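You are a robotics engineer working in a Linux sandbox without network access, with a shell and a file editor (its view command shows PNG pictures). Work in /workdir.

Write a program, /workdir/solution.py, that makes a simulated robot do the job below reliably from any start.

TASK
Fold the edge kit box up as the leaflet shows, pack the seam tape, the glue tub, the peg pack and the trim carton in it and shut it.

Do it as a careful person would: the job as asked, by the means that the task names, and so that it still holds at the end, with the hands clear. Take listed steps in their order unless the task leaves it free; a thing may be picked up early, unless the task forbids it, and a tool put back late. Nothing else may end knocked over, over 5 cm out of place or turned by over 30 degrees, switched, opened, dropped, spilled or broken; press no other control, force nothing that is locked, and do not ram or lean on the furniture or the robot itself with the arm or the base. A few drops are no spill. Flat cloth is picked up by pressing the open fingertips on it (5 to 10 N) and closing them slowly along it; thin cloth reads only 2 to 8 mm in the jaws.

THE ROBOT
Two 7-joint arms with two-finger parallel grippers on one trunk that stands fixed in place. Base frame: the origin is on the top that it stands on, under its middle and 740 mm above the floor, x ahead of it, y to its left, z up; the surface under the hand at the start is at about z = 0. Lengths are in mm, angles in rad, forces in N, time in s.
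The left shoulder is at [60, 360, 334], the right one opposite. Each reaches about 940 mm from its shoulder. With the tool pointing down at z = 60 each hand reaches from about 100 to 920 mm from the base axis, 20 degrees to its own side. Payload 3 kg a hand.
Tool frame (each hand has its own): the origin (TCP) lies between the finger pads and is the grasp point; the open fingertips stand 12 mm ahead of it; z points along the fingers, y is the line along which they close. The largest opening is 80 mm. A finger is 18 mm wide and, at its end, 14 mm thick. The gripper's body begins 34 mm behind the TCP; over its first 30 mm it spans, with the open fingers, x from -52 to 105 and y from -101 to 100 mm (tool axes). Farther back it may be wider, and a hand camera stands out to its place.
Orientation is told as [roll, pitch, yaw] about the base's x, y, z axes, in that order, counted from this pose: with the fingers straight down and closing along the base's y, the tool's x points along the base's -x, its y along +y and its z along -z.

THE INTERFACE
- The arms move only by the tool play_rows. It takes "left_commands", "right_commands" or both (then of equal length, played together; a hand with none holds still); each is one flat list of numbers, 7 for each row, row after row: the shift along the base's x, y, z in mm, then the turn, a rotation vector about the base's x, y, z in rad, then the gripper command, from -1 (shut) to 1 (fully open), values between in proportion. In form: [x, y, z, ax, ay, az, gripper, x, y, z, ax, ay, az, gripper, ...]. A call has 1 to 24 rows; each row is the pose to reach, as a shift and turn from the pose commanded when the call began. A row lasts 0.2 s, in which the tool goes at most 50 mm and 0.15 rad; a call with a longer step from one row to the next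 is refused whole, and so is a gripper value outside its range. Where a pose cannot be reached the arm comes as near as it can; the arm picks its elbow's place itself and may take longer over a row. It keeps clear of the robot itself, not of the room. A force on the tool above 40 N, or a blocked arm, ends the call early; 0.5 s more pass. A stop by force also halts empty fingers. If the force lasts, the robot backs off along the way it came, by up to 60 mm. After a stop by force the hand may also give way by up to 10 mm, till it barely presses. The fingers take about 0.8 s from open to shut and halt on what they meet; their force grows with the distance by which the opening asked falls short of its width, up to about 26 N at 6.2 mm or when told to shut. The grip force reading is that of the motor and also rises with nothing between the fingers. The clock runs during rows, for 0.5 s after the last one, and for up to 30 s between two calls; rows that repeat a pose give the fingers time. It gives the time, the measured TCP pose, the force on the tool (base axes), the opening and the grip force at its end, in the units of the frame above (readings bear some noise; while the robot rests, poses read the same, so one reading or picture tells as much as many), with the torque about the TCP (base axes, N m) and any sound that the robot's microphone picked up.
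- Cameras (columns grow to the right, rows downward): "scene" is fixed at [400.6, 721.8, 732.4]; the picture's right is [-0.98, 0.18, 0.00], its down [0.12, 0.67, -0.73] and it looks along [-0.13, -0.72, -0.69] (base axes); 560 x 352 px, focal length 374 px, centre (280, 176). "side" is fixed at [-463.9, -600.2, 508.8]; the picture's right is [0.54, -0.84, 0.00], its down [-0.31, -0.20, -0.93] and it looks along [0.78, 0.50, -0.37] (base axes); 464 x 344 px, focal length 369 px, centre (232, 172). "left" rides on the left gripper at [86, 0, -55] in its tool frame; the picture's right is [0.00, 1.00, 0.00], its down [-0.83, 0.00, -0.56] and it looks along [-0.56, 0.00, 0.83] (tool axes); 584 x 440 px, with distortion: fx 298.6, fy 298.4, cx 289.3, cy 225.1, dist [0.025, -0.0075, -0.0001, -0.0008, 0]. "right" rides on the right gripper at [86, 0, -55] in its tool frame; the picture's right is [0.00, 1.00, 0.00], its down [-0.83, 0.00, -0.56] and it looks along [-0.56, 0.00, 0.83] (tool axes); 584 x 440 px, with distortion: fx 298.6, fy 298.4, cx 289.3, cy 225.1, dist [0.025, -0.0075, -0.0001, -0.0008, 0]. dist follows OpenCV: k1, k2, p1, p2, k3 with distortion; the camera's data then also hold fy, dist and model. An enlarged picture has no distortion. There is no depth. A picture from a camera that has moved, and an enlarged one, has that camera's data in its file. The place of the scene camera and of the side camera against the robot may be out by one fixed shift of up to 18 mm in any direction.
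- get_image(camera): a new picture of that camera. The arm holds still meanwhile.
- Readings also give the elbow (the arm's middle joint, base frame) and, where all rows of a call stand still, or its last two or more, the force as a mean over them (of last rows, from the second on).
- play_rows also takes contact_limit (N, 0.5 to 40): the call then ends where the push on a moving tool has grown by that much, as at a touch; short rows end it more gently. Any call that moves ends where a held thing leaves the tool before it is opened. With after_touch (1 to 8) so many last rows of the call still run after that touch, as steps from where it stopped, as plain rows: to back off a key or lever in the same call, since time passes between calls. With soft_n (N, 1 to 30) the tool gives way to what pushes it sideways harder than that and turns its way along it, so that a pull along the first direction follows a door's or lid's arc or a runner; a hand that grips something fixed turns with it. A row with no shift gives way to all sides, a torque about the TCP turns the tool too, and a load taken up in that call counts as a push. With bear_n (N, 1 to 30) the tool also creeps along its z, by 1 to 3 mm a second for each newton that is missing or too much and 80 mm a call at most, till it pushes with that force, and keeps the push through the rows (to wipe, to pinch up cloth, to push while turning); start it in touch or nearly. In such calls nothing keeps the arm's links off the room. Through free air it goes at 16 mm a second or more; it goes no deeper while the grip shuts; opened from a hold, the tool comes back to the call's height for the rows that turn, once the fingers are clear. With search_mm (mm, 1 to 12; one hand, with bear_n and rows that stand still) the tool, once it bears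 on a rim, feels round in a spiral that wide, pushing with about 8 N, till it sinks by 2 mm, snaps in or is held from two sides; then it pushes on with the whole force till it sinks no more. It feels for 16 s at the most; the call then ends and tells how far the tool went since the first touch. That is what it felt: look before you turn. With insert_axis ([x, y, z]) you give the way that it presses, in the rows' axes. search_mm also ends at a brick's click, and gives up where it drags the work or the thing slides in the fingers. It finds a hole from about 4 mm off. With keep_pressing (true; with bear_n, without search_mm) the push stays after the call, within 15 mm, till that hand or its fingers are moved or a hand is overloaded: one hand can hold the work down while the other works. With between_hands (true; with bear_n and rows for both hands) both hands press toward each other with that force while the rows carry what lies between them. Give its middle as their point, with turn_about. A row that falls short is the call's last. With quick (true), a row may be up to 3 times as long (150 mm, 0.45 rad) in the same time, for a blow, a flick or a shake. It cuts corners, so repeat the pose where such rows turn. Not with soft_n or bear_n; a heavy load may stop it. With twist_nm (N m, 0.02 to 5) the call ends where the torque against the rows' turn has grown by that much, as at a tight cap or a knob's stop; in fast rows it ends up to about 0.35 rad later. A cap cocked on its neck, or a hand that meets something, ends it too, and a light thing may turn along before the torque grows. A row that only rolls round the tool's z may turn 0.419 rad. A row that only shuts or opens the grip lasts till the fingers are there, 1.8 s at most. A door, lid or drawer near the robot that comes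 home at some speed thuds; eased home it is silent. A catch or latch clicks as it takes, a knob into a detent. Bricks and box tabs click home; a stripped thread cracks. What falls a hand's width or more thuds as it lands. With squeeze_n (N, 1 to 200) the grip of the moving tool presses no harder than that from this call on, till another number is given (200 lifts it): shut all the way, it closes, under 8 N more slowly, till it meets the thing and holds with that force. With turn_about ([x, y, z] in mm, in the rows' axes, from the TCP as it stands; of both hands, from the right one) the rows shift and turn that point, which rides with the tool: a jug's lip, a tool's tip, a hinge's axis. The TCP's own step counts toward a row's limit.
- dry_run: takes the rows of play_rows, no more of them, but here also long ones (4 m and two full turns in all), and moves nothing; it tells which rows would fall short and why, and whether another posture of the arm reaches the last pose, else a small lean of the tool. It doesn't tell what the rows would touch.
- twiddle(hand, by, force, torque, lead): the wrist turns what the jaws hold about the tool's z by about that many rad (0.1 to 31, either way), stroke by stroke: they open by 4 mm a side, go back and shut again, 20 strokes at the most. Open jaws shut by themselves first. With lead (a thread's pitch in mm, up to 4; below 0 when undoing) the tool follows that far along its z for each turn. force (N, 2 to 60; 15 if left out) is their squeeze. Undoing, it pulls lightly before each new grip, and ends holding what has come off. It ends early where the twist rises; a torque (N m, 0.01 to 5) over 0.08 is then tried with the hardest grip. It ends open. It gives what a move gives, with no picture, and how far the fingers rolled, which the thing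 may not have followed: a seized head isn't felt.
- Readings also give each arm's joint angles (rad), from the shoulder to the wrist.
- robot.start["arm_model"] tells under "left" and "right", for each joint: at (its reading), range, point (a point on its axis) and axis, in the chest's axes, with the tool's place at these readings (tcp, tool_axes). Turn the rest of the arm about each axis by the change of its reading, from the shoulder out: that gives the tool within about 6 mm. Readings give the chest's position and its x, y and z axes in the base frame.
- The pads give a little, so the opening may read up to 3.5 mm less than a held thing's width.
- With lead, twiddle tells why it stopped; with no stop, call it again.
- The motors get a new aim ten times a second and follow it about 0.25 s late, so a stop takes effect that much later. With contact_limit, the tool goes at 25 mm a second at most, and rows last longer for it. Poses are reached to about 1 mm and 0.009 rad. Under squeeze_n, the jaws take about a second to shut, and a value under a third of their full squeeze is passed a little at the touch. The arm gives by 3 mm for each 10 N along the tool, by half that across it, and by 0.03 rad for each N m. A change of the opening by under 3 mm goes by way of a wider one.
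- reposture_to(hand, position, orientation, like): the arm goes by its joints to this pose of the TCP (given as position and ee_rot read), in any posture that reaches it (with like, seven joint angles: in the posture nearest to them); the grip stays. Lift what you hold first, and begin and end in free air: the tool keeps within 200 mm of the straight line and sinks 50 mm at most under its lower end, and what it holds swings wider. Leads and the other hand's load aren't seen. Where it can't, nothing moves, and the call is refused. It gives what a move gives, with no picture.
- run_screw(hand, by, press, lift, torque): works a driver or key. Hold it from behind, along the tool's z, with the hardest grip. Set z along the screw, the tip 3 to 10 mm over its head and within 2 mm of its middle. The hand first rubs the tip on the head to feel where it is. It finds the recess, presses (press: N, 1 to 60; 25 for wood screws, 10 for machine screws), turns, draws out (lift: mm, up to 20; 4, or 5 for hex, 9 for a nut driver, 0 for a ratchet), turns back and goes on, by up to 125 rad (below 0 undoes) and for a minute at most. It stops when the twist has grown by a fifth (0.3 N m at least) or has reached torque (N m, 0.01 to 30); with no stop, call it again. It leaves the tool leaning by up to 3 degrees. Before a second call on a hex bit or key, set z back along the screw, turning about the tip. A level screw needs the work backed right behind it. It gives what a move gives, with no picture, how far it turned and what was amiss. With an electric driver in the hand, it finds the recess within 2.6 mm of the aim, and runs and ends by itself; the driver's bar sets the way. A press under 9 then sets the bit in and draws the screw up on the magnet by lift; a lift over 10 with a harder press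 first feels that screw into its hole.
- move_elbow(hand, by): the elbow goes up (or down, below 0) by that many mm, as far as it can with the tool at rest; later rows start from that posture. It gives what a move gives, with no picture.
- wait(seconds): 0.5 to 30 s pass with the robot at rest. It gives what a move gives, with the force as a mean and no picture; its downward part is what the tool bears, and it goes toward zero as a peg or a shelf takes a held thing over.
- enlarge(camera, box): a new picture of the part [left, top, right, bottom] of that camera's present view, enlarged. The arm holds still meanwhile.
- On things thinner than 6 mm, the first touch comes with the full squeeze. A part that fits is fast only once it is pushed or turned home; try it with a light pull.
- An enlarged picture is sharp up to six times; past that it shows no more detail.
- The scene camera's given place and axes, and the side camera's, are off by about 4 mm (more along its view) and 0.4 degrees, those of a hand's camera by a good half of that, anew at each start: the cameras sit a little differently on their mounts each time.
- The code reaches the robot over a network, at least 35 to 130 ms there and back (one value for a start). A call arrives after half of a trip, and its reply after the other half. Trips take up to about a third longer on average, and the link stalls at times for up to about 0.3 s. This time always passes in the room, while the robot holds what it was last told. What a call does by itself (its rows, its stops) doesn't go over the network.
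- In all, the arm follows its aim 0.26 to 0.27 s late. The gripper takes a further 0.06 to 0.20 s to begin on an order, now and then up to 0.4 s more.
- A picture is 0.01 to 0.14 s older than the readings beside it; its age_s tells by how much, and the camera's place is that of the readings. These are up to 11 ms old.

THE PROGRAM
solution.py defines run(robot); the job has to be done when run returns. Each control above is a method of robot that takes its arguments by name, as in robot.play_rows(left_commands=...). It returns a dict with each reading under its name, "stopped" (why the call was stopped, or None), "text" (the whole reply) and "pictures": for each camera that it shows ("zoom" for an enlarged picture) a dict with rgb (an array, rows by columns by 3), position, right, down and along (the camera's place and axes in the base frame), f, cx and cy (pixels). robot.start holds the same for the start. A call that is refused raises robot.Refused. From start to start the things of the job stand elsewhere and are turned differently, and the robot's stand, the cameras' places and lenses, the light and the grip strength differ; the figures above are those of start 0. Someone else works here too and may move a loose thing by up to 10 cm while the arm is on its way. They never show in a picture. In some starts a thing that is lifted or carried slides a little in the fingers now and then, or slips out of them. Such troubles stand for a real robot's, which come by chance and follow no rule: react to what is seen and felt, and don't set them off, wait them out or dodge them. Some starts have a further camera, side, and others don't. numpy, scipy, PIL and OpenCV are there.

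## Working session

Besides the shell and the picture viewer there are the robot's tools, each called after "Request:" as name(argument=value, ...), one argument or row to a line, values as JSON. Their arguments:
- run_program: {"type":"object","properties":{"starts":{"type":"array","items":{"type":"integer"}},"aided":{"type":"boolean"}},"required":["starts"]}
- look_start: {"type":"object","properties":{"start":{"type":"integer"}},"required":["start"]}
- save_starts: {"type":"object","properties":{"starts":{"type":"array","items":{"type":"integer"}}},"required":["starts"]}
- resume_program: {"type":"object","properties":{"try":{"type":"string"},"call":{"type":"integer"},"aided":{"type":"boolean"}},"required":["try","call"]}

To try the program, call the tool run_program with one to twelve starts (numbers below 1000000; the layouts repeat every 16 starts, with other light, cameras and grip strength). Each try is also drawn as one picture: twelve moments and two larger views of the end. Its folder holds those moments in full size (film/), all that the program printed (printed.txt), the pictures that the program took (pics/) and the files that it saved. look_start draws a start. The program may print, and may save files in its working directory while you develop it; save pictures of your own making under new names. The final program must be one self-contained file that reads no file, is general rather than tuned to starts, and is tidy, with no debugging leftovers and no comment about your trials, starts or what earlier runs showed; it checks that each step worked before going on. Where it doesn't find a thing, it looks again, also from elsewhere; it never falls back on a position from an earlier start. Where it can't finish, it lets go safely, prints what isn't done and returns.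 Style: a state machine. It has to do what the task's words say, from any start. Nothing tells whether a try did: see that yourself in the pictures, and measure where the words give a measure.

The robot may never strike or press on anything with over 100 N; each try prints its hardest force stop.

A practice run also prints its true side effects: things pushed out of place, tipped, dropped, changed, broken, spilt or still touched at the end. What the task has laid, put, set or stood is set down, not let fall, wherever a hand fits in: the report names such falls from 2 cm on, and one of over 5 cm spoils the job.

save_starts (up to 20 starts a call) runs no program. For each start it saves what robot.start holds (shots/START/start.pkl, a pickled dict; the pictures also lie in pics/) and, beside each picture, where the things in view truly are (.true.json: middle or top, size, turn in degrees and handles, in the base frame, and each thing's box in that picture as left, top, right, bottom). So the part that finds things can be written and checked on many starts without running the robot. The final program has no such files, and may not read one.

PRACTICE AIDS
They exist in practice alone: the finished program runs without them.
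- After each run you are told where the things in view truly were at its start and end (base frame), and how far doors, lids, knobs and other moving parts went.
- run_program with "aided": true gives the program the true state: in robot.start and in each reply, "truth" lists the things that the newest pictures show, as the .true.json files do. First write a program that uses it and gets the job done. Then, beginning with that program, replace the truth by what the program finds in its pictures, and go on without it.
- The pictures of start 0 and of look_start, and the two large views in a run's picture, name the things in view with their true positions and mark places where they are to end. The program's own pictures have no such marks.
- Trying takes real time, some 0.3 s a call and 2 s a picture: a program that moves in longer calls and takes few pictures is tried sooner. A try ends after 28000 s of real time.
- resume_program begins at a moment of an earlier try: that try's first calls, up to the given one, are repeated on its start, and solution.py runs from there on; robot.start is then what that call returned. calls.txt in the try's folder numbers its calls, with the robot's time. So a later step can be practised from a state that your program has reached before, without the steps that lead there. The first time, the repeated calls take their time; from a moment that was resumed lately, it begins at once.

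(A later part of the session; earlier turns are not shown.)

Request:
run_program(
  starts=[208,209,210,211,212,214,215,216,218,220,222,223],
  aided=true,
)

```text
start 208: the program ran to its end; ended at 1177 s after 617 calls; force stops 0; side effects: none; picture: runs/079_start208/film.png
truly, at the start (base frame, mm): edge kit box middle [216.0, 85.0, 2.0], turned 27.0 degrees; seam tape middle [191.0, -189.0, 10.0], turned -6.0 degrees; edge kit box inside top [215.0, 87.0, 3.0], turned 27.0 degrees; glue tub middle [266.0, -281.0, 12.0], turned -82.0 degrees; peg pack middle [83.0, -235.0, 11.0], turned 92.0 degrees; trim carton middle [406.0, -227.0, 10.0], turned 148.0 degrees; fabric bolt middle [464.0, -480.0, 20.0], turned -89.0 degrees; box leaflet middle [580.0, 83.0, 133.0], turned -99.0 degrees; edge kit box right front ear middle [363.0, 40.0, 2.0], turned to -0.0 degrees (shut 90.0, open 0.0)
truly, at the end (base frame, mm): edge kit box middle [317.0, -61.0, 2.0], turned -9.0 degrees; seam tape middle [372.0, -20.0, 13.0], turned -9.0 degrees; edge kit box inside top [317.0, -59.0, 3.0], turned -9.0 degrees; glue tub middle [301.0, -9.0, 15.0], turned -106.0 degrees; peg pack middle [262.0, -72.0, 14.0], turned 81.0 degrees; trim carton middle [331.0, -86.0, 13.0], turned 81.0 degrees; edge kit box wall top middle [304.0, -138.0, 51.0], turned to 90.0 degrees (shut 90.0, open 0.0); edge kit box lid flap middle [305.0, -130.0, 28.0], turned to 86.4 degrees (shut 90.0, open 0.0); edge kit box front wall middle [304.0, -142.0, 26.0], turned to 89.4 degrees (shut 90.0, open 0.0); edge kit box inner wall middle [305.0, -135.0, 26.0], turned to 89.2 degrees (shut 90.0, open 0.0); edge kit box right front ear middle [361.0, -147.0,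 26.0], turned to 89.6 degrees (shut 90.0, open 0.0); edge kit box lid middle [318.0, -54.0, 49.0], turned to 93.3 degrees (shut 90.0, open 0.0); edge kit box left front ear middle [248.0, -129.0, 25.0], turned to 89.6 degrees (shut 90.0, open 0.0); edge kit box right lid wing middle [398.0, -70.0, 31.0], turned to 89.8 degrees (shut 90.0, open 0.0); edge kit box right side middle [402.0, -74.0, 26.0], turned to 89.6 degrees (shut 90.0, open 0.0); edge kit box left lid wing middle [236.0, -44.0, 31.0], turned to 90.6 degrees (shut 90.0, open 0.0)
truly, parts that move: edge kit box right front ear turns from 90 (shut) to 0 (open) degrees: -0 at the start, -33.6 to 139 on the way, 89.6 at the end; edge kit box right side turns from 90 (shut) to 0 (open) degrees: 0 at the start, 0 to 148.1 on the way, 89.6 at the end; edge kit box right back ear turns from 90 (shut) to 0 (open) degrees: 0 at the start, -33.6 to 158.3 on the way, 90.8 at the end; edge kit box front wall turns from 90 (shut) to 0 (open) degrees: -0 at the start, -0 to 90.3 on the way, 89.4 at the end; edge kit box wall top turns from 90 (shut) to 0 (open) degrees: -0 at the start, -0 to 97.5 on the way, 90 at the end; edge kit box back wall turns from 90 (shut) to 0 (open) degrees: -0 at the start, -0.7 to 90.6 on the way, 87.5 at the end; edge kit box inner wall turns from 90 (shut) to 0 (open) degrees: 0 at the start, 0 to 103.2 on the way, 89.2 at the end; edge kit box right lid wing turns from 90 (shut) to 0 (open) degrees: 0 at the start, 0 to 157.8 on the way, 89.8 at the end
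Could not pack the trim carton: stopped in row 6 (right hand): the held thing left the tool; the commanded pose is now the measured one.
The box is folded, packed and shut.

start 209: the program ran to its end; ended at 1245 s after 627 calls; force stops 0; side effects: none; picture: runs/079_start209/film.png
truly, at the start (base frame, mm): edge kit box middle [246.0, -175.0, 2.0], turned 19.0 degrees; seam tape middle [248.0, -511.0, 10.0], turned 173.0 degrees; edge kit box inside top [245.0, -173.0, 3.0], turned 19.0 degrees; glue tub middle [141.0, -576.0, 12.0], turned -8.0 degrees; peg pack middle [412.0, -487.0, 11.0], turned 135.0 degrees; trim carton middle [255.0, -629.0, 10.0], turned 100.0 degrees; box leaflet middle [570.0, -217.0, 133.0], turned -91.0 degrees; edge kit box inner wall middle [299.0, -328.0, 2.0], turned to 0.0 degrees (shut 90.0, open 0.0); edge kit box wall top middle [290.0, -302.0, 2.0], turned to -0.0 degrees (shut 90.0, open 0.0); edge kit box front wall middle [280.0, -275.0, 2.0], turned to -0.0 degrees (shut 90.0, open 0.0); edge kit box right front ear middle [386.0, -240.0, 2.0], turned to -0.0 degrees (shut 90.0, open 0.0); edge kit box left front ear middle [176.0, -313.0, 2.0], turned to -0.0 degrees (shut 90.0, open 0.0); edge kit box right side middle [351.0, -138.0, 2.0], turned to 0.0 degrees (shut 90.0, open 0.0); edge kit box left side middle [141.0, -211.0, 2.0], turned to 0.0 degrees (shut 90.0, open 0.0); edge kit box right back ear middle [316.0, -39.0, 2.0], turned to 0.0 degrees (shut 90.0, open 0.0); edge kit box back wall middle [211.0, -75.0, 2.0], turned to -0.0 degrees (shut 90.0, open 0.0)
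truly, at the end (base frame, mm): edge kit box middle [311.0, -56.0, 2.0], turned -10.0 degrees; seam tape middle [366.0, -18.0, 13.0], turned 170.0 degrees; edge kit box inside top [312.0, -55.0, 3.0], turned -10.0 degrees; glue tub middle [296.0, -4.0, 15.0], turned -16.0 degrees; peg pack middle [259.0, -69.0, 14.0], turned 81.0 degrees; trim carton middle [328.0, -85.0, 13.0], turned 80.0 degrees; edge kit box wall top middle [298.0, -134.0, 51.0], turned to 90.0 degrees (shut 90.0, open 0.0); edge kit box front wall middle [298.0, -137.0, 26.0], turned to 89.4 degrees (shut 90.0, open 0.0); edge kit box inner wall middle [299.0, -130.0, 26.0], turned to 89.1 degrees (shut 90.0, open 0.0); edge kit box lid flap middle [300.0, -126.0, 26.0], turned to 85.5 degrees (shut 90.0, open 0.0); edge kit box right front ear middle [355.0, -143.0, 26.0], turned to 89.6 degrees (shut 90.0, open 0.0); edge kit box lid middle [312.0, -50.0, 48.0], turned to 94.2 degrees (shut 90.0, open 0.0); edge kit box left front ear middle [242.0, -124.0, 25.0], turned to 89.6 degrees (shut 90.0, open 0.0); edge kit box right lid wing middle [393.0, -66.0, 29.0], turned to 89.9 degrees (shut 90.0, open 0.0); edge kit box right side middle [397.0, -71.0, 26.0], turned to 89.8 degrees (shut 90.0, open 0.0); edge kit box back wall middle [325.0, 25.0, 26.0], turned to 87.5 degrees (shut 90.0, open 0.0)
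truly, parts that move: edge kit box inner wall turns from 90 (shut) to 0 (open) degrees: 0 at the start, 0 to 107.6 on the way, 89.1 at the end; edge kit box wall top turns from 90 (shut) to 0 (open) degrees: -0 at the start, -0 to 97.3 on the way, 90 at the end; edge kit box front wall turns from 90 (shut) to 0 (open) degrees: -0 at the start, -0 to 90.4 on the way, 89.4 at the end; edge kit box right front ear turns from 90 (shut) to 0 (open) degrees: -0 at the start, -30 to 140 on the way, 89.6 at the end; edge kit box left front ear turns from 90 (shut) to 0 (open) degrees: -0 at the start, -31.4 to 143.1 on the way, 89.6 at the end; edge kit box right side turns from 90 (shut) to 0 (open) degrees: 0 at the start, 0 to 147.3 on the way, 89.8 at the end; edge kit box left side turns from 90 (shut) to 0 (open) degrees: 0 at the start, 0 to 147.6 on the way, 91.4 at the end; edge kit box right back ear turns from 90 (shut) to 0 (open) degrees: 0 at the start, -30 to 158 on the way, 91.5 at the end
Could not clear the table: stopped in row 11 (right hand): the held thing left the tool; the commanded pose is now the measured one.
Could not pack the trim carton: FORCED drop.
Could not pack the trim carton: a finger came down on something beside the trim carton.
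The box is folded, packed and shut.

start 210: the program ran to its end; ended at 1254 s after 631 calls; force stops 1, the hardest at 40 N; side effects: none; picture: runs/079_start210/film.png
truly, at the start (base frame, mm): edge kit box middle [215.0, 113.0, 2.0], turned -25.0 degrees; seam tape middle [340.0, -171.0, 10.0], turned -112.0 degrees; edge kit box inside top [215.0, 114.0, 3.0], turned -25.0 degrees; glue tub middle [84.0, -198.0, 12.0], turned -74.0 degrees; peg pack middle [410.0, -301.0, 11.0], turned -171.0 degrees; trim carton middle [230.0, -270.0, 10.0], turned -180.0 degrees; box leaflet middle [577.0, 42.0, 133.0], turned -88.0 degrees; fabric bolt middle [464.0, -480.0, 20.0], turned -89.0 degrees; edge kit box right back ear middle [359.0, 163.0, 2.0], turned to 0.0 degrees (shut 90.0, open 0.0); edge kit box right side middle [316.0, 67.0, 2.0], turned to 0.0 degrees (shut 90.0, open 0.0); edge kit box right lid wing middle [394.0, 262.0, 2.0], turned to 0.0 degrees (shut 90.0, open 0.0); edge kit box right front ear middle [271.0, -31.0, 2.0], turned to -0.0 degrees (shut 90.0, open 0.0)
truly, at the end (base frame, mm): edge kit box middle [317.0, -60.0, 2.0], turned -7.0 degrees; seam tape middle [371.0, -18.0, 13.0], turned -130.0 degrees; edge kit box inside top [317.0, -58.0, 3.0], turned -7.0 degrees; glue tub middle [300.0, -7.0, 15.0], turned -81.0 degrees; peg pack middle [265.0, -74.0, 14.0], turned -96.0 degrees; trim carton middle [334.0, -84.0, 13.0], turned -96.0 degrees; edge kit box wall top middle [308.0, -138.0, 50.0], turned to 91.1 degrees (shut 90.0, open 0.0); edge kit box front wall middle [308.0, -141.0, 26.0], turned to 89.4 degrees (shut 90.0, open 0.0); edge kit box lid flap middle [309.0, -130.0, 28.0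], turned to 86.1 degrees (shut 90.0, open 0.0); edge kit box inner wall middle [308.0, -134.0, 26.0], turned to 88.0 degrees (shut 90.0, open 0.0); edge kit box lid middle [318.0, -53.0, 49.0], turned to 93.6 degrees (shut 90.0, open 0.0); edge kit box right front ear middle [365.0, -144.0, 26.0], turned to 89.6 degrees (shut 90.0, open 0.0); edge kit box left front ear middle [252.0, -131.0, 25.0], turned to 89.6 degrees (shut 90.0, open 0.0); edge kit box right lid wing middle [399.0, -65.0, 30.0], turned to 89.7 degrees (shut 90.0, open 0.0); edge kit box right side middle [403.0, -70.0, 26.0], turned to 90.1 degrees (shut 90.0, open 0.0); edge kit box left lid wing middle [236.0, -46.0, 30.0], turned to 90.2 degrees (shut 90.0, open 0.0)
truly, parts that move: edge kit box right back ear turns from 90 (shut) to 0 (open) degrees: 0 at the start, -34.2 to 160.7 on the way, 89.4 at the end; edge kit box right side turns from 90 (shut) to 0 (open) degrees: 0 at the start, 0 to 148.3 on the way, 90.1 at the end; edge kit box right lid wing turns from 90 (shut) to 0 (open) degrees: 0 at the start, 0 to 156.7 on the way, 89.7 at the end; edge kit box right front ear turns from 90 (shut) to 0 (open) degrees: -0 at the start, -34.2 to 139.4 on the way, 89.6 at the end; edge kit box back wall turns from 90 (shut) to 0 (open) degrees: -0 at the start, -0.7 to 90.6 on the way, 87.5 at the end; edge kit box lid turns from 90 (shut) to 0 (open) degrees: 0 at the start, -0.3 to 93.6 on the way, 93.6 at the end; edge kit box lid flap turns from 90 (shut) to 0 (open) degrees: 0 at the start, 0 to 107.8 on the way, 86.1 at the end; edge kit box left back ear turns from 90 (shut) to 0 (open) degrees: 0 at the start, -38.5 to 157.8 on the way, 89.5 at the end
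Could not clear the table: stopped in row 9 (right hand): the held thing left the tool; the commanded pose is now the measured one.
Could not pack the seam tape: stopped in row 9 (right hand): the held thing left the tool; the commanded pose is now the measured one.
Could not shut the lid: FORCED.
Could not shut the lid: stopped in row 2 (right hand): the force on the tool passed its limit at 40 N (the readings are from after the stop); the commanded pose is now the measured one.
The box is folded, packed and shut.

start 211: the program ran to its end; ended at 1177 s after 579 calls; force stops 0; side effects: none; picture: runs/079_start211/film.png
truly, at the start (base frame, mm): edge kit box middle [210.0, 135.0, 2.0], turned 2.0 degrees; seam tape middle [400.0, -66.0, 10.0], turned -66.0 degrees; edge kit box inside top [210.0, 136.0, 3.0], turned 2.0 degrees; glue tub middle [193.0, -132.0, 12.0], turned -114.0 degrees; peg pack middle [88.0, -177.0, 11.0], turned -46.0 degrees; trim carton middle [286.0, -130.0, 10.0], turned 150.0 degrees; box leaflet middle [596.0, 262.0, 133.0], turned -84.0 degrees; fabric bolt middle [464.0, -380.0, 20.0], turned -89.0 degrees; edge kit box right side middle [321.0, 139.0, 2.0], turned to 0.0 degrees (shut 90.0, open 0.0); edge kit box right front ear middle [325.0, 31.0, 2.0], turned to -0.0 degrees (shut 90.0, open 0.0); edge kit box right back ear middle [318.0, 244.0, 2.0], turned to 0.0 degrees (shut 90.0, open 0.0)
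truly, at the end (base frame, mm): edge kit box middle [316.0, -66.0, 2.0], turned -9.0 degrees; seam tape middle [372.0, -27.0, 13.0], turned -99.0 degrees; edge kit box inside top [317.0, -64.0, 3.0], turned -9.0 degrees; glue tub middle [301.0, -13.0, 15.0], turned -109.0 degrees; peg pack middle [262.0, -77.0, 14.0], turned -99.0 degrees; trim carton middle [330.0, -91.0, 13.0], turned 81.0 degrees; edge kit box wall top middle [304.0, -143.0, 50.0], turned to 91.6 degrees (shut 90.0, open 0.0); edge kit box lid flap middle [305.0, -135.0, 29.0], turned to 86.5 degrees (shut 90.0, open 0.0); edge kit box front wall middle [303.0, -147.0, 26.0], turned to 89.4 degrees (shut 90.0, open 0.0); edge kit box inner wall middle [304.0, -140.0, 26.0], turned to 87.5 degrees (shut 90.0, open 0.0); edge kit box lid middle [318.0, -59.0, 50.0], turned to 93.1 degrees (shut 90.0, open 0.0); edge kit box right front ear middle [360.0, -153.0, 26.0], turned to 89.6 degrees (shut 90.0, open 0.0); edge kit box left front ear middle [247.0, -134.0, 26.0], turned to 89.6 degrees (shut 90.0, open 0.0); edge kit box right lid wing middle [398.0, -75.0, 31.0], turned to 89.8 degrees (shut 90.0, open 0.0); edge kit box right side middle [402.0, -80.0, 26.0], turned to 89.8 degrees (shut 90.0, open 0.0); edge kit box left lid wing middle [236.0, -48.0, 31.0], turned to 90.6 degrees (shut 90.0, open 0.0)
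truly, parts that move: edge kit box right side turns from 90 (shut) to 0 (open) degrees: 0 at the start, 0 to 146.7 on the way, 89.8 at the end; edge kit box right front ear turns from 90 (shut) to 0 (open) degrees: -0 at the start, -27.9 to 139.9 on the way, 89.6 at the end; edge kit box right back ear turns from 90 (shut) to 0 (open) degrees: 0 at the start, -27.9 to 158.2 on the way, 89.3 at the end; edge kit box back wall turns from 90 (shut) to 0 (open) degrees: -0 at the start, -0.5 to 90.5 on the way, 87.5 at the end; edge kit box right lid wing turns from 90 (shut) to 0 (open) degrees: 0 at the start, 0 to 156.7 on the way, 89.8 at the end; edge kit box front wall turns from 90 (shut) to 0 (open) degrees: -0 at the start, -0 to 89.9 on the way, 89.4 at the end; edge kit box wall top turns from 90 (shut) to 0 (open) degrees: -0 at the start, -0 to 97.4 on the way, 91.6 at the end; edge kit box inner wall turns from 90 (shut) to 0 (open) degrees: 0 at the start, 0 to 107.6 on the way, 87.5 at the end
Could not pack the seam tape: stopped in row 14 (right hand): the held thing left the tool; the commanded pose is now the measured one.
The box is folded, packed and shut.

start 212: the program ran to its end; ended at 1186 s after 612 calls; force stops 0; side effects: none; picture: runs/079_start212/film.png
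truly, at the start (base frame, mm): edge kit box middle [268.0, 132.0, 2.0], turned 17.0 degrees; seam tape middle [101.0, -47.0, 10.0], turned -33.0 degrees; edge kit box inside top [268.0, 134.0, 3.0], turned 17.0 degrees; glue tub middle [421.0, -131.0, 12.0], turned -4.0 degrees; peg pack middle [264.0, -192.0, 11.0], turned -54.0 degrees; trim carton middle [110.0, -186.0, 10.0], turned -32.0 degrees; box leaflet middle [546.0, 258.0, 133.0], turned -84.0 degrees; fabric bolt middle [414.0, -380.0, 20.0], turned -89.0 degrees; edge kit box right side middle [374.0, 166.0, 2.0], turned to 0.0 degrees (shut 90.0, open 0.0); edge kit box right front ear middle [407.0, 63.0, 2.0], turned to -0.0 degrees (shut 90.0, open 0.0); edge kit box right back ear middle [343.0, 267.0, 2.0], turned to 0.0 degrees (shut 90.0, open 0.0); edge kit box inner wall middle [317.0, -22.0, 2.0], turned to 0.0 degrees (shut 90.0, open 0.0); edge kit box wall top middle [309.0, 4.0, 2.0], turned to -0.0 degrees (shut 90.0, open 0.0)
truly, at the end (base frame, mm): edge kit box middle [316.0, -62.0, 2.0], turned -10.0 degrees; seam tape middle [373.0, -28.0, 13.0], turned 32.0 degrees; edge kit box inside top [316.0, -61.0, 3.0], turned -10.0 degrees; glue tub middle [301.0, -10.0, 15.0], turned 16.0 degrees; peg pack middle [263.0, -74.0, 14.0], turned -99.0 degrees; trim carton middle [330.0, -88.0, 13.0], turned -100.0 degrees; edge kit box wall top middle [303.0, -140.0, 51.0], turned to 90.2 degrees (shut 90.0, open 0.0); edge kit box lid flap middle [304.0, -132.0, 28.0], turned to 86.3 degrees (shut 90.0, open 0.0); edge kit box front wall middle [302.0, -143.0, 26.0], turned to 89.4 degrees (shut 90.0, open 0.0); edge kit box inner wall middle [303.0, -136.0, 26.0], turned to 89.0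 degrees (shut 90.0, open 0.0); edge kit box lid middle [317.0, -55.0, 49.0], turned to 93.4 degrees (shut 90.0, open 0.0); edge kit box right front ear middle [359.0, -149.0, 26.0], turned to 89.6 degrees (shut 90.0, open 0.0); edge kit box left front ear middle [246.0, -130.0, 26.0], turned to 89.6 degrees (shut 90.0, open 0.0); edge kit box right lid wing middle [398.0, -72.0, 30.0], turned to 89.5 degrees (shut 90.0, open 0.0); edge kit box right side middle [401.0, -77.0, 26.0], turned to 90.0 degrees (shut 90.0, open 0.0); edge kit box left lid wing middle [236.0, -44.0, 30.0], turned to 90.5 degrees (shut 90.0, open 0.0)
truly, parts that move: edge kit box right side turns from 90 (shut) to 0 (open) degrees: 0 at the start, 0 to 148.8 on the way, 90 at the end; edge kit box right front ear turns from 90 (shut) to 0 (open) degrees: -0 at the start, -36.7 to 142.2 on the way, 89.6 at the end; edge kit box right back ear turns from 90 (shut) to 0 (open) degrees: 0 at the start, -36.6 to 157.7 on the way, 91.2 at the end; edge kit box inner wall turns from 90 (shut) to 0 (open) degrees: 0 at the start, 0 to 109.6 on the way, 89 at the end; edge kit box wall top turns from 90 (shut) to 0 (open) degrees: -0 at the start, -0 to 97.6 on the way, 90.2 at the end; edge kit box front wall turns from 90 (shut) to 0 (open) degrees: -0 at the start, -0 to 90.3 on the way, 89.4 at the end; edge kit box back wall turns from 90 (shut) to 0 (open) degrees: -0 at the start, -0.5 to 90.5 on the way, 87.5 at the end; edge kit box right lid wing turns from 90 (shut) to 0 (open) degrees: 0 at the start, 0 to 157.3 on the way, 89.5 at the end
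Could not pack the seam tape: FORCED drop.
The box is folded, packed and shut.

start 214: the program ran to its end; ended at 1227 s after 619 calls; force stops 0; side effects: none; picture: runs/079_start214/film.png
truly, at the start (base frame, mm): edge kit box middle [248.0, -240.0, 2.0], turned 24.0 degrees; seam tape middle [192.0, -581.0, 10.0], turned 39.0 degrees; edge kit box inside top [247.0, -238.0, 3.0], turned 24.0 degrees; glue tub middle [450.0, -432.0, 12.0], turned -145.0 degrees; peg pack middle [79.0, -573.0, 11.0], turned -171.0 degrees; trim carton middle [317.0, -471.0, 10.0], turned -146.0 degrees; box leaflet middle [600.0, -224.0, 133.0], turned -91.0 degrees; edge kit box right side middle [350.0, -195.0, 2.0], turned to 0.0 degrees (shut 90.0, open 0.0); edge kit box right back ear middle [307.0, -98.0, 2.0], turned to 0.0 degrees (shut 90.0, open 0.0); edge kit box right front ear middle [393.0, -293.0, 2.0], turned to -0.0 degrees (shut 90.0, open 0.0); edge kit box right lid wing middle [255.0, -6.0, 2.0], turned to 0.0 degrees (shut 90.0, open 0.0)
truly, at the end (base frame, mm): edge kit box middle [318.0, -63.0, 2.0], turned -9.0 degrees; seam tape middle [375.0, -29.0, 13.0], turned 22.0 degrees; edge kit box inside top [318.0, -62.0, 3.0], turned -9.0 degrees; glue tub middle [303.0, -11.0, 15.0], turned -110.0 degrees; peg pack middle [265.0, -76.0, 14.0], turned -99.0 degrees; trim carton middle [332.0, -91.0, 13.0], turned -99.0 degrees; edge kit box wall top middle [306.0, -141.0, 51.0], turned to 89.6 degrees (shut 90.0, open 0.0); edge kit box lid flap middle [307.0, -133.0, 28.0], turned to 86.3 degrees (shut 90.0, open 0.0); edge kit box front wall middle [305.0, -144.0, 26.0], turned to 89.4 degrees (shut 90.0, open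 0.0); edge kit box inner wall middle [306.0, -137.0, 26.0], turned to 89.6 degrees (shut 90.0, open 0.0); edge kit box lid middle [319.0, -56.0, 49.0], turned to 93.4 degrees (shut 90.0, open 0.0); edge kit box right front ear middle [362.0, -150.0, 26.0], turned to 89.6 degrees (shut 90.0, open 0.0); edge kit box left front ear middle [250.0, -132.0, 25.0], turned to 89.6 degrees (shut 90.0, open 0.0); edge kit box right lid wing middle [400.0, -72.0, 30.0], turned to 89.8 degrees (shut 90.0, open 0.0); edge kit box right side middle [403.0, -77.0, 26.0], turned to 89.7 degrees (shut 90.0, open 0.0); edge kit box left lid wing middle [237.0, -46.0, 30.0], turned to 89.5 degrees (shut 90.0, open 0.0)
truly, parts that move: edge kit box right side turns from 90 (shut) to 0 (open) degrees: 0 at the start, 0 to 146.9 on the way, 89.7 at the end; edge kit box right back ear turns from 90 (shut) to 0 (open) degrees: 0 at the start, -28.1 to 156.6 on the way, 90.5 at the end; edge kit box right front ear turns from 90 (shut) to 0 (open) degrees: -0 at the start, -28.1 to 143.1 on the way, 89.6 at the end; edge kit box right lid wing turns from 90 (shut) to 0 (open) degrees: 0 at the start, 0 to 155.2 on the way, 89.8 at the end; edge kit box front wall turns from 90 (shut) to 0 (open) degrees: -0 at the start, -0 to 90.4 on the way, 89.4 at the end; edge kit box wall top turns from 90 (shut) to 0 (open) degrees: -0 at the start, -0 to 97.2 on the way, 89.6 at the end; edge kit box inner wall turns from 90 (shut) to 0 (open) degrees: 0 at the start, 0 to 106.7 on the way, 89.6 at the end; edge kit box left front ear turns from 90 (shut) to 0 (open) degrees: -0 at the start, -29.1 to 140.6 on the way, 89.6 at the end
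Could not clear the table: the trim carton is not between the fingers.
Could not clear the table: a pose is out of reach.
Could not roll and lock the front wall: FORCED.
The box is folded, packed and shut.

start 215: the program ran to its end; ended at 1295 s after 687 calls; force stops 0; side effects: none; picture: runs/079_start215/film.png
truly, at the start (base frame, mm): edge kit box middle [325.0, 174.0, 2.0], turned 36.0 degrees; seam tape middle [364.0, -192.0, 10.0], turned -130.0 degrees; edge kit box inside top [324.0, 175.0, 3.0], turned 36.0 degrees; glue tub middle [245.0, -118.0, 12.0], turned 60.0 degrees; peg pack middle [118.0, -54.0, 11.0], turned 159.0 degrees; trim carton middle [212.0, -17.0, 10.0], turned 72.0 degrees; box leaflet middle [608.0, 180.0, 133.0], turned -90.0 degrees; fabric bolt middle [464.0, -380.0, 20.0], turned -89.0 degrees; edge kit box right front ear middle [478.0, 153.0, 2.0], turned to -0.0 degrees (shut 90.0, open 0.0); edge kit box right side middle [414.0, 240.0, 2.0], turned to 0.0 degrees (shut 90.0, open 0.0); edge kit box inner wall middle [420.0, 44.0, 2.0], turned to 0.0 degrees (shut 90.0, open 0.0); edge kit box wall top middle [404.0, 66.0, 2.0], turned to -0.0 degrees (shut 90.0, open 0.0); edge kit box front wall middle [388.0, 88.0, 2.0], turned to -0.0 degrees (shut 90.0, open 0.0); edge kit box right back ear middle [351.0, 325.0, 2.0], turned to 0.0 degrees (shut 90.0, open 0.0)
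truly, at the end (base frame, mm): edge kit box middle [311.0, -62.0, 2.0], turned -10.0 degrees; edge kit box inside top [312.0, -61.0, 3.0], turned -10.0 degrees; glue tub middle [296.0, -10.0, 15.0], turned 54.0 degrees; peg pack middle [260.0, -77.0, 14.0], turned 81.0 degrees; trim carton middle [326.0, -89.0, 13.0], turned 80.0 degrees; edge kit box wall top middle [298.0, -140.0, 51.0], turned to 89.8 degrees (shut 90.0, open 0.0); edge kit box front wall middle [298.0, -143.0, 26.0], turned to 89.4 degrees (shut 90.0, open 0.0); edge kit box lid flap middle [300.0, -132.0, 27.0], turned to 86.0 degrees (shut 90.0, open 0.0); edge kit box inner wall middle [299.0, -136.0, 26.0], turned to 89.4 degrees (shut 90.0, open 0.0); edge kit box right front ear middle [355.0, -149.0, 26.0], turned to 89.6 degrees (shut 90.0, open 0.0); edge kit box lid middle [313.0, -55.0, 49.0], turned to 93.7 degrees (shut 90.0, open 0.0); edge kit box left front ear middle [242.0, -130.0, 26.0], turned to 89.6 degrees (shut 90.0, open 0.0); edge kit box right lid wing middle [393.0, -72.0, 30.0], turned to 89.6 degrees (shut 90.0, open 0.0); edge kit box right side middle [397.0, -77.0, 26.0], turned to 89.8 degrees (shut 90.0, open 0.0); edge kit box left lid wing middle [231.0, -44.0, 30.0], turned to 89.8 degrees (shut 90.0, open 0.0); edge kit box left side middle [226.0, -48.0, 26.0], turned to 90.0 degrees (shut 90.0, open 0.0)
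truly, parts that move: edge kit box right front ear turns from 90 (shut) to 0 (open) degrees: -0 at the start, -37.9 to 141.2 on the way, 89.6 at the end; edge kit box right side turns from 90 (shut) to 0 (open) degrees: 0 at the start, 0 to 149.1 on the way, 89.8 at the end; edge kit box inner wall turns from 90 (shut) to 0 (open) degrees: 0 at the start, 0 to 109.2 on the way, 89.4 at the end; edge kit box wall top turns from 90 (shut) to 0 (open) degrees: -0 at the start, -0 to 97.4 on the way, 89.8 at the end; edge kit box front wall turns from 90 (shut) to 0 (open) degrees: -0 at the start, -0 to 90.3 on the way, 89.4 at the end; edge kit box right back ear turns from 90 (shut) to 0 (open) degrees: 0 at the start, -37.8 to 158.1 on the way, 91.7 at the end; edge kit box left front ear turns from 90 (shut) to 0 (open) degrees: -0 at the start, -31.8 to 141 on the way, 89.6 at the end; edge kit box left side turns from 90 (shut) to 0 (open) degrees: 0 at the start, 0 to 147.7 on the way, 90 at the end
Could not clear the table: stopped in row 6 (right hand): the held thing left the tool; the commanded pose is now the measured one.
Could not clear the table: the glue tub is not between the fingers.
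Could not clear the table: stopped in row 16 (right hand): the held thing left the tool; the commanded pose is now the measured one.
Could not clear the table: the peg pack is not found.
Could not fold up the left side: stopped in row 21 (right hand): the held thing left the tool; the commanded pose is now the measured one.
Could not pack the peg pack: FORCED drop.
The box is folded, packed and shut.

start 216: the program ran to its end; ended at 1183 s after 582 calls; force stops 0; side effects: none; picture: runs/079_start216/film.png
truly, at the start (base frame, mm): edge kit box middle [211.0, 160.0, 2.0], turned 6.0 degrees; seam tape middle [334.0, -270.0, 10.0], turned -30.0 degrees; edge kit box inside top [210.0, 161.0, 3.0], turned 6.0 degrees; glue tub middle [98.0, -51.0, 12.0], turned 179.0 degrees; peg pack middle [213.0, -150.0, 11.0], turned 180.0 degrees; trim carton middle [59.0, -200.0, 10.0], turned -179.0 degrees; box leaflet middle [567.0, 170.0, 133.0], turned -90.0 degrees; fabric bolt middle [414.0, -430.0, 20.0], turned -89.0 degrees; edge kit box right side middle [321.0, 172.0, 2.0], turned to 0.0 degrees (shut 90.0, open 0.0)
truly, at the end (base frame, mm): edge kit box middle [318.0, -58.0, 2.0], turned -8.0 degrees; seam tape middle [371.0, -21.0, 13.0], turned -37.0 degrees; glue tub middle [301.0, -8.0, 15.0], turned 142.0 degrees; trim carton middle [334.0, -83.0, 13.0], turned -98.0 degrees; edge kit box wall top middle [307.0, -136.0, 51.0], turned to 91.1 degrees (shut 90.0, open 0.0); edge kit box front wall middle [307.0, -140.0, 26.0], turned to 89.4 degrees (shut 90.0, open 0.0); edge kit box inner wall middle [308.0, -133.0, 26.0], turned to 88.1 degrees (shut 90.0, open 0.0); edge kit box lid flap middle [309.0, -128.0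, 25.0], turned to 85.2 degrees (shut 90.0, open 0.0); edge kit box right front ear middle [364.0, -144.0, 26.0], turned to 89.6 degrees (shut 90.0, open 0.0); edge kit box lid middle [319.0, -51.0, 48.0], turned to 94.4 degrees (shut 90.0, open 0.0); edge kit box left front ear middle [251.0, -129.0, 25.0], turned to 89.6 degrees (shut 90.0, open 0.0); edge kit box right lid wing middle [400.0, -65.0, 29.0], turned to 90.0 degrees (shut 90.0, open 0.0); edge kit box right side middle [404.0, -70.0, 26.0], turned to 89.6 degrees (shut 90.0, open 0.0); edge kit box left lid wing middle [237.0, -43.0, 29.0], turned to 91.1 degrees (shut 90.0, open 0.0); edge kit box left side middle [233.0, -47.0, 26.0], turned to 91.4 degrees (shut 90.0, open 0.0); edge kit box back wall middle [329.0, 23.0, 26.0], turned to 87.6 degrees (shut 90.0, open 0.0)
truly, parts that move: edge kit box right side turns from 90 (shut) to 0 (open) degrees: 0 at the start, 0 to 148 on the way, 89.6 at the end; edge kit box right front ear turns from 90 (shut) to 0 (open) degrees: -0 at the start, -33.1 to 141.1 on the way, 89.6 at the end; edge kit box right back ear turns from 90 (shut) to 0 (open) degrees: 0 at the start, -33.1 to 159.9 on the way, 89.4 at the end; edge kit box front wall turns from 90 (shut) to 0 (open) degrees: -0 at the start, -0 to 89.9 on the way, 89.4 at the end; edge kit box wall top turns from 90 (shut) to 0 (open) degrees: -0 at the start, -0 to 97.4 on the way, 91.1 at the end; edge kit box inner wall turns from 90 (shut) to 0 (open) degrees: 0 at the start, 0 to 107 on the way, 88.1 at the end; edge kit box back wall turns from 90 (shut) to 0 (open) degrees: -0 at the start, -0.4 to 90.6 on the way, 87.6 at the end; edge kit box right lid wing turns from 90 (shut) to 0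 (open) degrees: 0 at the start, 0 to 157.6 on the way, 90 at the end
Could not shut the lid: FORCED.
The box is folded, packed and shut.

start 218: the program ran to its end; ended at 1146 s after 594 calls; force stops 0; side effects: none; picture: runs/079_start218/film.png
truly, at the start (base frame, mm): edge kit box middle [215.0, 172.0, 2.0], turned -2.0 degrees; seam tape middle [43.0, -121.0, 10.0], turned 37.0 degrees; edge kit box inside top [215.0, 174.0, 3.0], turned -2.0 degrees; glue tub middle [254.0, -109.0, 12.0], turned -107.0 degrees; peg pack middle [298.0, -269.0, 11.0], turned -113.0 degrees; trim carton middle [3.0, -223.0, 10.0], turned 152.0 degrees; box leaflet middle [520.0, 246.0, 133.0], turned -80.0 degrees; fabric bolt middle [414.0, -430.0, 20.0], turned -89.0 degrees; edge kit box right side middle [326.0, 169.0, 2.0], turned to 0.0 degrees (shut 90.0, open 0.0); edge kit box right back ear middle [329.0, 275.0, 2.0], turned to 0.0 degrees (shut 90.0, open 0.0); edge kit box right front ear middle [322.0, 61.0, 2.0], turned to -0.0 degrees (shut 90.0, open 0.0)
truly, at the end (base frame, mm): edge kit box middle [316.0, -66.0, 2.0], turned -9.0 degrees; seam tape middle [370.0, -31.0, 13.0], turned 21.0 degrees; edge kit box inside top [316.0, -64.0, 3.0], turned -9.0 degrees; glue tub middle [301.0, -15.0, 15.0], turned -102.0 degrees; peg pack middle [262.0, -80.0, 14.0], turned -99.0 degrees; trim carton middle [330.0, -91.0, 13.0], turned 81.0 degrees; edge kit box wall top middle [303.0, -143.0, 51.0], turned to 89.5 degrees (shut 90.0, open 0.0); edge kit box lid flap middle [305.0, -135.0, 29.0], turned to 86.7 degrees (shut 90.0, open 0.0); edge kit box front wall middle [303.0, -146.0, 26.0], turned to 89.4 degrees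 (shut 90.0, open 0.0); edge kit box inner wall middle [304.0, -139.0, 26.0], turned to 89.7 degrees (shut 90.0, open 0.0); edge kit box lid middle [317.0, -58.0, 50.0], turned to 93.0 degrees (shut 90.0, open 0.0); edge kit box right front ear middle [360.0, -152.0, 26.0], turned to 89.6 degrees (shut 90.0, open 0.0); edge kit box left front ear middle [247.0, -134.0, 26.0], turned to 89.6 degrees (shut 90.0, open 0.0); edge kit box right lid wing middle [398.0, -75.0, 31.0], turned to 89.6 degrees (shut 90.0, open 0.0); edge kit box right side middle [401.0, -80.0, 26.0], turned to 89.8 degrees (shut 90.0, open 0.0); edge kit box left lid wing middle [236.0, -48.0, 31.0], turned to 90.0 degrees (shut 90.0, open 0.0)
truly, parts that move: edge kit box right side turns from 90 (shut) to 0 (open) degrees: 0 at the start, 0 to 148.5 on the way, 89.8 at the end; edge kit box right back ear turns from 90 (shut) to 0 (open) degrees: 0 at the start, -35.1 to 157.9 on the way, 91.4 at the end; edge kit box right front ear turns from 90 (shut) to 0 (open) degrees: -0 at the start, -35.2 to 139.5 on the way, 89.6 at the end; edge kit box front wall turns from 90 (shut) to 0 (open) degrees: -0 at the start, -0 to 90.5 on the way, 89.4 at the end; edge kit box wall top turns from 90 (shut) to 0 (open) degrees: -0 at the start, -0 to 97.4 on the way, 89.5 at the end; edge kit box back wall turns from 90 (shut) to 0 (open) degrees: -0 at the start, -0.5 to 90.5 on the way, 87.4 at the end; edge kit box inner wall turns from 90 (shut) to 0 (open) degrees: 0 at the start, 0 to 107 on the way, 89.7 at the end; edge kit box right lid wing turns from 90 (shut) to 0 (open) degrees: 0 at the start, 0 to 157.3 on the way, 89.6 at the end
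Could not clear the table: a finger came down on something beside the peg pack.
The box is folded, packed and shut.

start 220: the program ran to its end; ended at 1056 s after 571 calls; force stops 0; side effects: kb glue was dropped, not set down; glue tub was let fall 5 cm into its place; picture: runs/079_start220/film.png
truly, at the start (base frame, mm): edge kit box middle [260.0, 119.0, 2.0], turned 7.0 degrees; seam tape middle [296.0, -119.0, 10.0], turned 83.0 degrees; edge kit box inside top [260.0, 121.0, 3.0], turned 7.0 degrees; glue tub middle [201.0, -141.0, 12.0], turned -148.0 degrees; peg pack middle [296.0, -269.0, 11.0], turned 31.0 degrees; trim carton middle [390.0, -175.0, 10.0], turned -171.0 degrees; box leaflet middle [572.0, 102.0, 133.0], turned -87.0 degrees; fabric bolt middle [464.0, -430.0, 20.0], turned -89.0 degrees; edge kit box right side middle [371.0, 132.0, 2.0], turned to 0.0 degrees (shut 90.0, open 0.0); edge kit box right front ear middle [383.0, 26.0, 2.0], turned to -0.0 degrees (shut 90.0, open 0.0)
truly, at the end (base frame, mm): edge kit box middle [317.0, -57.0, 2.0], turned -10.0 degrees; seam tape middle [373.0, -18.0, 13.0], turned 51.0 degrees; edge kit box inside top [318.0, -56.0, 3.0], turned -10.0 degrees; glue tub middle [361.0, -108.0, 15.0], turned -159.0 degrees; peg pack middle [480.0, -224.0, 11.0], turned 90.0 degrees; trim carton middle [500.0, -310.0, 10.0], turned -90.0 degrees; edge kit box lid flap middle [352.0, 147.0, 172.0], turned to 60.0 degrees (shut 90.0, open 0.0); edge kit box left lid wing middle [263.0, 108.0, 108.0], turned to 90.5 degrees (shut 90.0, open 0.0); edge kit box lid middle [345.0, 107.0, 94.0], turned to 9.1 degrees (shut 90.0, open 0.0); edge kit box right lid wing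 middle [424.0, 80.0, 108.0], turned to 89.5 degrees (shut 90.0, open 0.0); edge kit box wall top middle [304.0, -135.0, 51.0], turned to 90.6 degrees (shut 90.0, open 0.0); edge kit box front wall middle [304.0, -138.0, 26.0], turned to 89.4 degrees (shut 90.0, open 0.0); edge kit box inner wall middle [305.0, -131.0, 26.0], turned to 88.5 degrees (shut 90.0, open 0.0); edge kit box right front ear middle [361.0, -144.0, 26.0], turned to 89.6 degrees (shut 90.0, open 0.0); edge kit box left front ear middle [248.0, -125.0, 25.0], turned to 89.6 degrees (shut 90.0, open 0.0); edge kit box right side middle [403.0, -72.0, 26.0], turned to 89.7 degrees (shut 90.0, open 0.0)
truly, parts that move: edge kit box right side turns from 90 (shut) to 0 (open) degrees: 0 at the start, 0 to 147.8 on the way, 89.7 at the end; edge kit box right front ear turns from 90 (shut) to 0 (open) degrees: -0 at the start, -32.3 to 143.4 on the way, 89.6 at the end; edge kit box right back ear turns from 90 (shut) to 0 (open) degrees: 0 at the start, -32.3 to 157.3 on the way, 91.2 at the end; edge kit box back wall turns from 90 (shut) to 0 (open) degrees: -0 at the start, -0.6 to 42.1 on the way, 41.9 at the end; edge kit box front wall turns from 90 (shut) to 0 (open) degrees: -0 at the start, -0 to 90.3 on the way, 89.4 at the end; edge kit box right lid wing turns from 90 (shut) to 0 (open) degrees: 0 at the start, 0 to 156.6 on the way, 89.5 at the end; edge kit box wall top turns from 90 (shut) to 0 (open) degrees: -0 at the start, -0 to 97.5 on the way, 90.6 at the end; edge kit box inner wall turns from 90 (shut) to 0 (open) degrees: 0 at the start, 0 to 107.6 on the way, 88.5 at the end
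Could not pack the glue tub: FORCED drop.
Could not pack the glue tub: the glue tub is not seen in the box.
Could not pack the glue tub: the glue tub is not seen in the box.
Could not pack the glue tub: the glue tub is not seen in the box.
Could not pack the glue tub: the glue tub is not seen in the box.
Could not pack the glue tub: the glue tub is not seen in the box.
Not done: pack the glue tub, pack the peg pack, pack the trim carton, shut the lid.

start 222: the program ran to its end; ended at 1185 s after 599 calls; force stops 2, the hardest at 40 N; side effects: none; picture: runs/079_start222/film.png
truly, at the start (base frame, mm): edge kit box middle [241.0, 88.0, 2.0], turned 13.0 degrees; seam tape middle [176.0, -234.0, 10.0], turned -162.0 degrees; edge kit box inside top [241.0, 89.0, 3.0], turned 13.0 degrees; glue tub middle [141.0, -135.0, 12.0], turned 59.0 degrees; peg pack middle [297.0, -173.0, 11.0], turned -134.0 degrees; trim carton middle [427.0, -149.0, 10.0], turned 99.0 degrees; fabric bolt middle [464.0, -380.0, 20.0], turned -89.0 degrees; box leaflet middle [572.0, 236.0, 133.0], turned -95.0 degrees; edge kit box right front ear middle [374.0, 8.0, 2.0], turned to -0.0 degrees (shut 90.0, open 0.0); edge kit box right side middle [350.0, 113.0, 2.0], turned to 0.0 degrees (shut 90.0, open 0.0)
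truly, at the end (base frame, mm): edge kit box middle [326.0, -67.0, 2.0], turned -6.0 degrees; seam tape middle [381.0, -25.0, 13.0], turned -164.0 degrees; edge kit box inside top [326.0, -65.0, 3.0], turned -6.0 degrees; glue tub middle [307.0, -17.0, 15.0], turned 54.0 degrees; peg pack middle [273.0, -80.0, 14.0], turned -96.0 degrees; edge kit box wall top middle [318.0, -145.0, 51.0], turned to 90.7 degrees (shut 90.0, open 0.0); edge kit box lid flap middle [319.0, -137.0, 28.0], turned to 86.2 degrees (shut 90.0, open 0.0); edge kit box front wall middle [318.0, -148.0, 26.0], turned to 89.4 degrees (shut 90.0, open 0.0); edge kit box inner wall middle [319.0, -141.0, 26.0], turned to 88.5 degrees (shut 90.0, open 0.0); edge kit box lid middle [327.0, -60.0, 49.0], turned to 93.5 degrees (shut 90.0, open 0.0); edge kit box left front ear middle [261.0, -139.0, 26.0], turned to 89.6 degrees (shut 90.0, open 0.0); edge kit box right front ear middle [375.0, -151.0, 26.0], turned to 89.6 degrees (shut 90.0, open 0.0); edge kit box left lid wing middle [245.0, -54.0, 30.0], turned to 89.5 degrees (shut 90.0, open 0.0); edge kit box left side middle [240.0, -58.0, 26.0], turned to 90.0 degrees (shut 90.0, open 0.0); edge kit box right lid wing middle [408.0, -71.0, 30.0], turned to 89.4 degrees (shut 90.0, open 0.0); edge kit box right side middle [412.0, -76.0, 26.0], turned to 89.8 degrees (shut 90.0, open 0.0)
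truly, parts that move: edge kit box right front ear turns from 90 (shut) to 0 (open) degrees: -0 at the start, -31.9 to 143.1 on the way, 89.6 at the end; edge kit box right side turns from 90 (shut) to 0 (open) degrees: 0 at the start, 0 to 147.7 on the way, 89.8 at the end; edge kit box right back ear turns from 90 (shut) to 0 (open) degrees: 0 at the start, -31.9 to 159.2 on the way, 89.4 at the end; edge kit box back wall turns from 90 (shut) to 0 (open) degrees: -0 at the start, -0.6 to 90.5 on the way, 87.5 at the end; edge kit box right lid wing turns from 90 (shut) to 0 (open) degrees: 0 at the start, 0 to 155.8 on the way, 89.4 at the end; edge kit box front wall turns from 90 (shut) to 0 (open) degrees: -0 at the start, -0 to 90.2 on the way, 89.4 at the end; edge kit box wall top turns from 90 (shut) to 0 (open) degrees: -0 at the start, -0 to 97.4 on the way, 90.7 at the end; edge kit box inner wall turns from 90 (shut) to 0 (open) degrees: 0 at the start, 0 to 107.7 on the way, 88.5 at the end
Could not clear the table: stopped in row 6 (right hand): the held thing left the tool; the commanded pose is now the measured one.
Could not fold up the left side: stopped in row 5 (right hand): the force on the tool passed its limit at 40 N (the readings are from after the stop); the commanded pose is now the measured one.
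Could not shut the lid: FORCED.
Could not shut the lid: stopped in row 5 (right hand): the force on the tool passed its limit at 40 N (the readings are from after the stop); the commanded pose is now the measured one.
The box is folded, packed and shut.

start 223: the program ran to its end; ended at 1196 s after 615 calls; force stops 0; side effects: none; picture: runs/079_start223/film.png
truly, at the start (base frame, mm): edge kit box middle [322.0, 178.0, 2.0], turned 14.0 degrees; seam tape middle [213.0, -56.0, 10.0], turned -52.0 degrees; edge kit box inside top [322.0, 179.0, 3.0], turned 14.0 degrees; glue tub middle [260.0, -336.0, 12.0], turned -139.0 degrees; peg pack middle [398.0, -298.0, 11.0], turned 68.0 degrees; trim carton middle [288.0, -187.0, 10.0], turned -101.0 degrees; box leaflet middle [597.0, 165.0, 133.0], turned -92.0 degrees; edge kit box right front ear middle [457.0, 101.0, 2.0], turned to -0.0 degrees (shut 90.0, open 0.0); fabric bolt middle [464.0, -480.0, 20.0], turned -89.0 degrees; edge kit box right side middle [430.0, 205.0, 2.0], turned to 0.0 degrees (shut 90.0, open 0.0); edge kit box inner wall middle [363.0, 21.0, 2.0], turned to 0.0 degrees (shut 90.0, open 0.0); edge kit box wall top middle [356.0, 48.0, 2.0], turned to -0.0 degrees (shut 90.0, open 0.0); edge kit box front wall middle [349.0, 75.0, 2.0], turned to -0.0 degrees (shut 90.0, open 0.0); edge kit box right back ear middle [404.0, 308.0, 2.0], turned to 0.0 degrees (shut 90.0, open 0.0); edge kit box left front ear middle [242.0, 46.0, 2.0], turned to -0.0 degrees (shut 90.0, open 0.0)
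truly, at the end (base frame, mm): edge kit box middle [318.0, -63.0, 2.0], turned -10.0 degrees; seam tape middle [374.0, -25.0, 13.0], turned -70.0 degrees; edge kit box inside top [318.0, -61.0, 3.0], turned -10.0 degrees; glue tub middle [303.0, -10.0, 15.0], turned -145.0 degrees; peg pack middle [266.0, -73.0, 14.0], turned 80.0 degrees; trim carton middle [332.0, -88.0, 13.0], turned -100.0 degrees; edge kit box wall top middle [304.0, -140.0, 51.0], turned to 90.4 degrees (shut 90.0, open 0.0); edge kit box front wall middle [304.0, -143.0, 26.0], turned to 89.4 degrees (shut 90.0, open 0.0); edge kit box lid flap middle [306.0, -132.0, 27.0], turned to 86.0 degrees (shut 90.0, open 0.0); edge kit box inner wall middle [305.0, -136.0, 26.0], turned to 88.7 degrees (shut 90.0, open 0.0); edge kit box right front ear middle [361.0, -150.0, 26.0], turned to 89.6 degrees (shut 90.0, open 0.0); edge kit box lid middle [319.0, -56.0, 49.0], turned to 93.7 degrees (shut 90.0, open 0.0); edge kit box left front ear middle [248.0, -130.0, 26.0], turned to 89.6 degrees (shut 90.0, open 0.0); edge kit box right lid wing middle [399.0, -72.0, 30.0], turned to 89.9 degrees (shut 90.0, open 0.0); edge kit box right side middle [403.0, -77.0, 26.0], turned to 90.0 degrees (shut 90.0, open 0.0); edge kit box left lid wing middle [238.0, -44.0, 30.0], turned to 90.2 degrees (shut 90.0, open 0.0)
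truly, parts that move: edge kit box right front ear turns from 90 (shut) to 0 (open) degrees: -0 at the start, -29.6 to 142.8 on the way, 89.6 at the end; edge kit box right side turns from 90 (shut) to 0 (open) degrees: 0 at the start, 0 to 147.2 on the way, 90 at the end; edge kit box inner wall turns from 90 (shut) to 0 (open) degrees: 0 at the start, 0 to 108.3 on the way, 88.7 at the end; edge kit box wall top turns from 90 (shut) to 0 (open) degrees: -0 at the start, -0 to 97.4 on the way, 90.4 at the end; edge kit box front wall turns from 90 (shut) to 0 (open) degrees: -0 at the start, -0 to 90.1 on the way, 89.4 at the end; edge kit box right back ear turns from 90 (shut) to 0 (open) degrees: 0 at the start, -29.6 to 160.3 on the way, 91.4 at the end; edge kit box left front ear turns from 90 (shut) to 0 (open) degrees: -0 at the start, -25.1 to 140.6 on the way, 89.6 at the end; edge kit box back wall turns from 90 (shut) to 0 (open) degrees: -0 at the start, -0.4 to 90.6 on the way, 87.5 at the end
Could not clear the table: a finger came down on something beside the trim carton.
Could not roll and lock the front wall: FORCED.
The box is folded, packed and shut.
```

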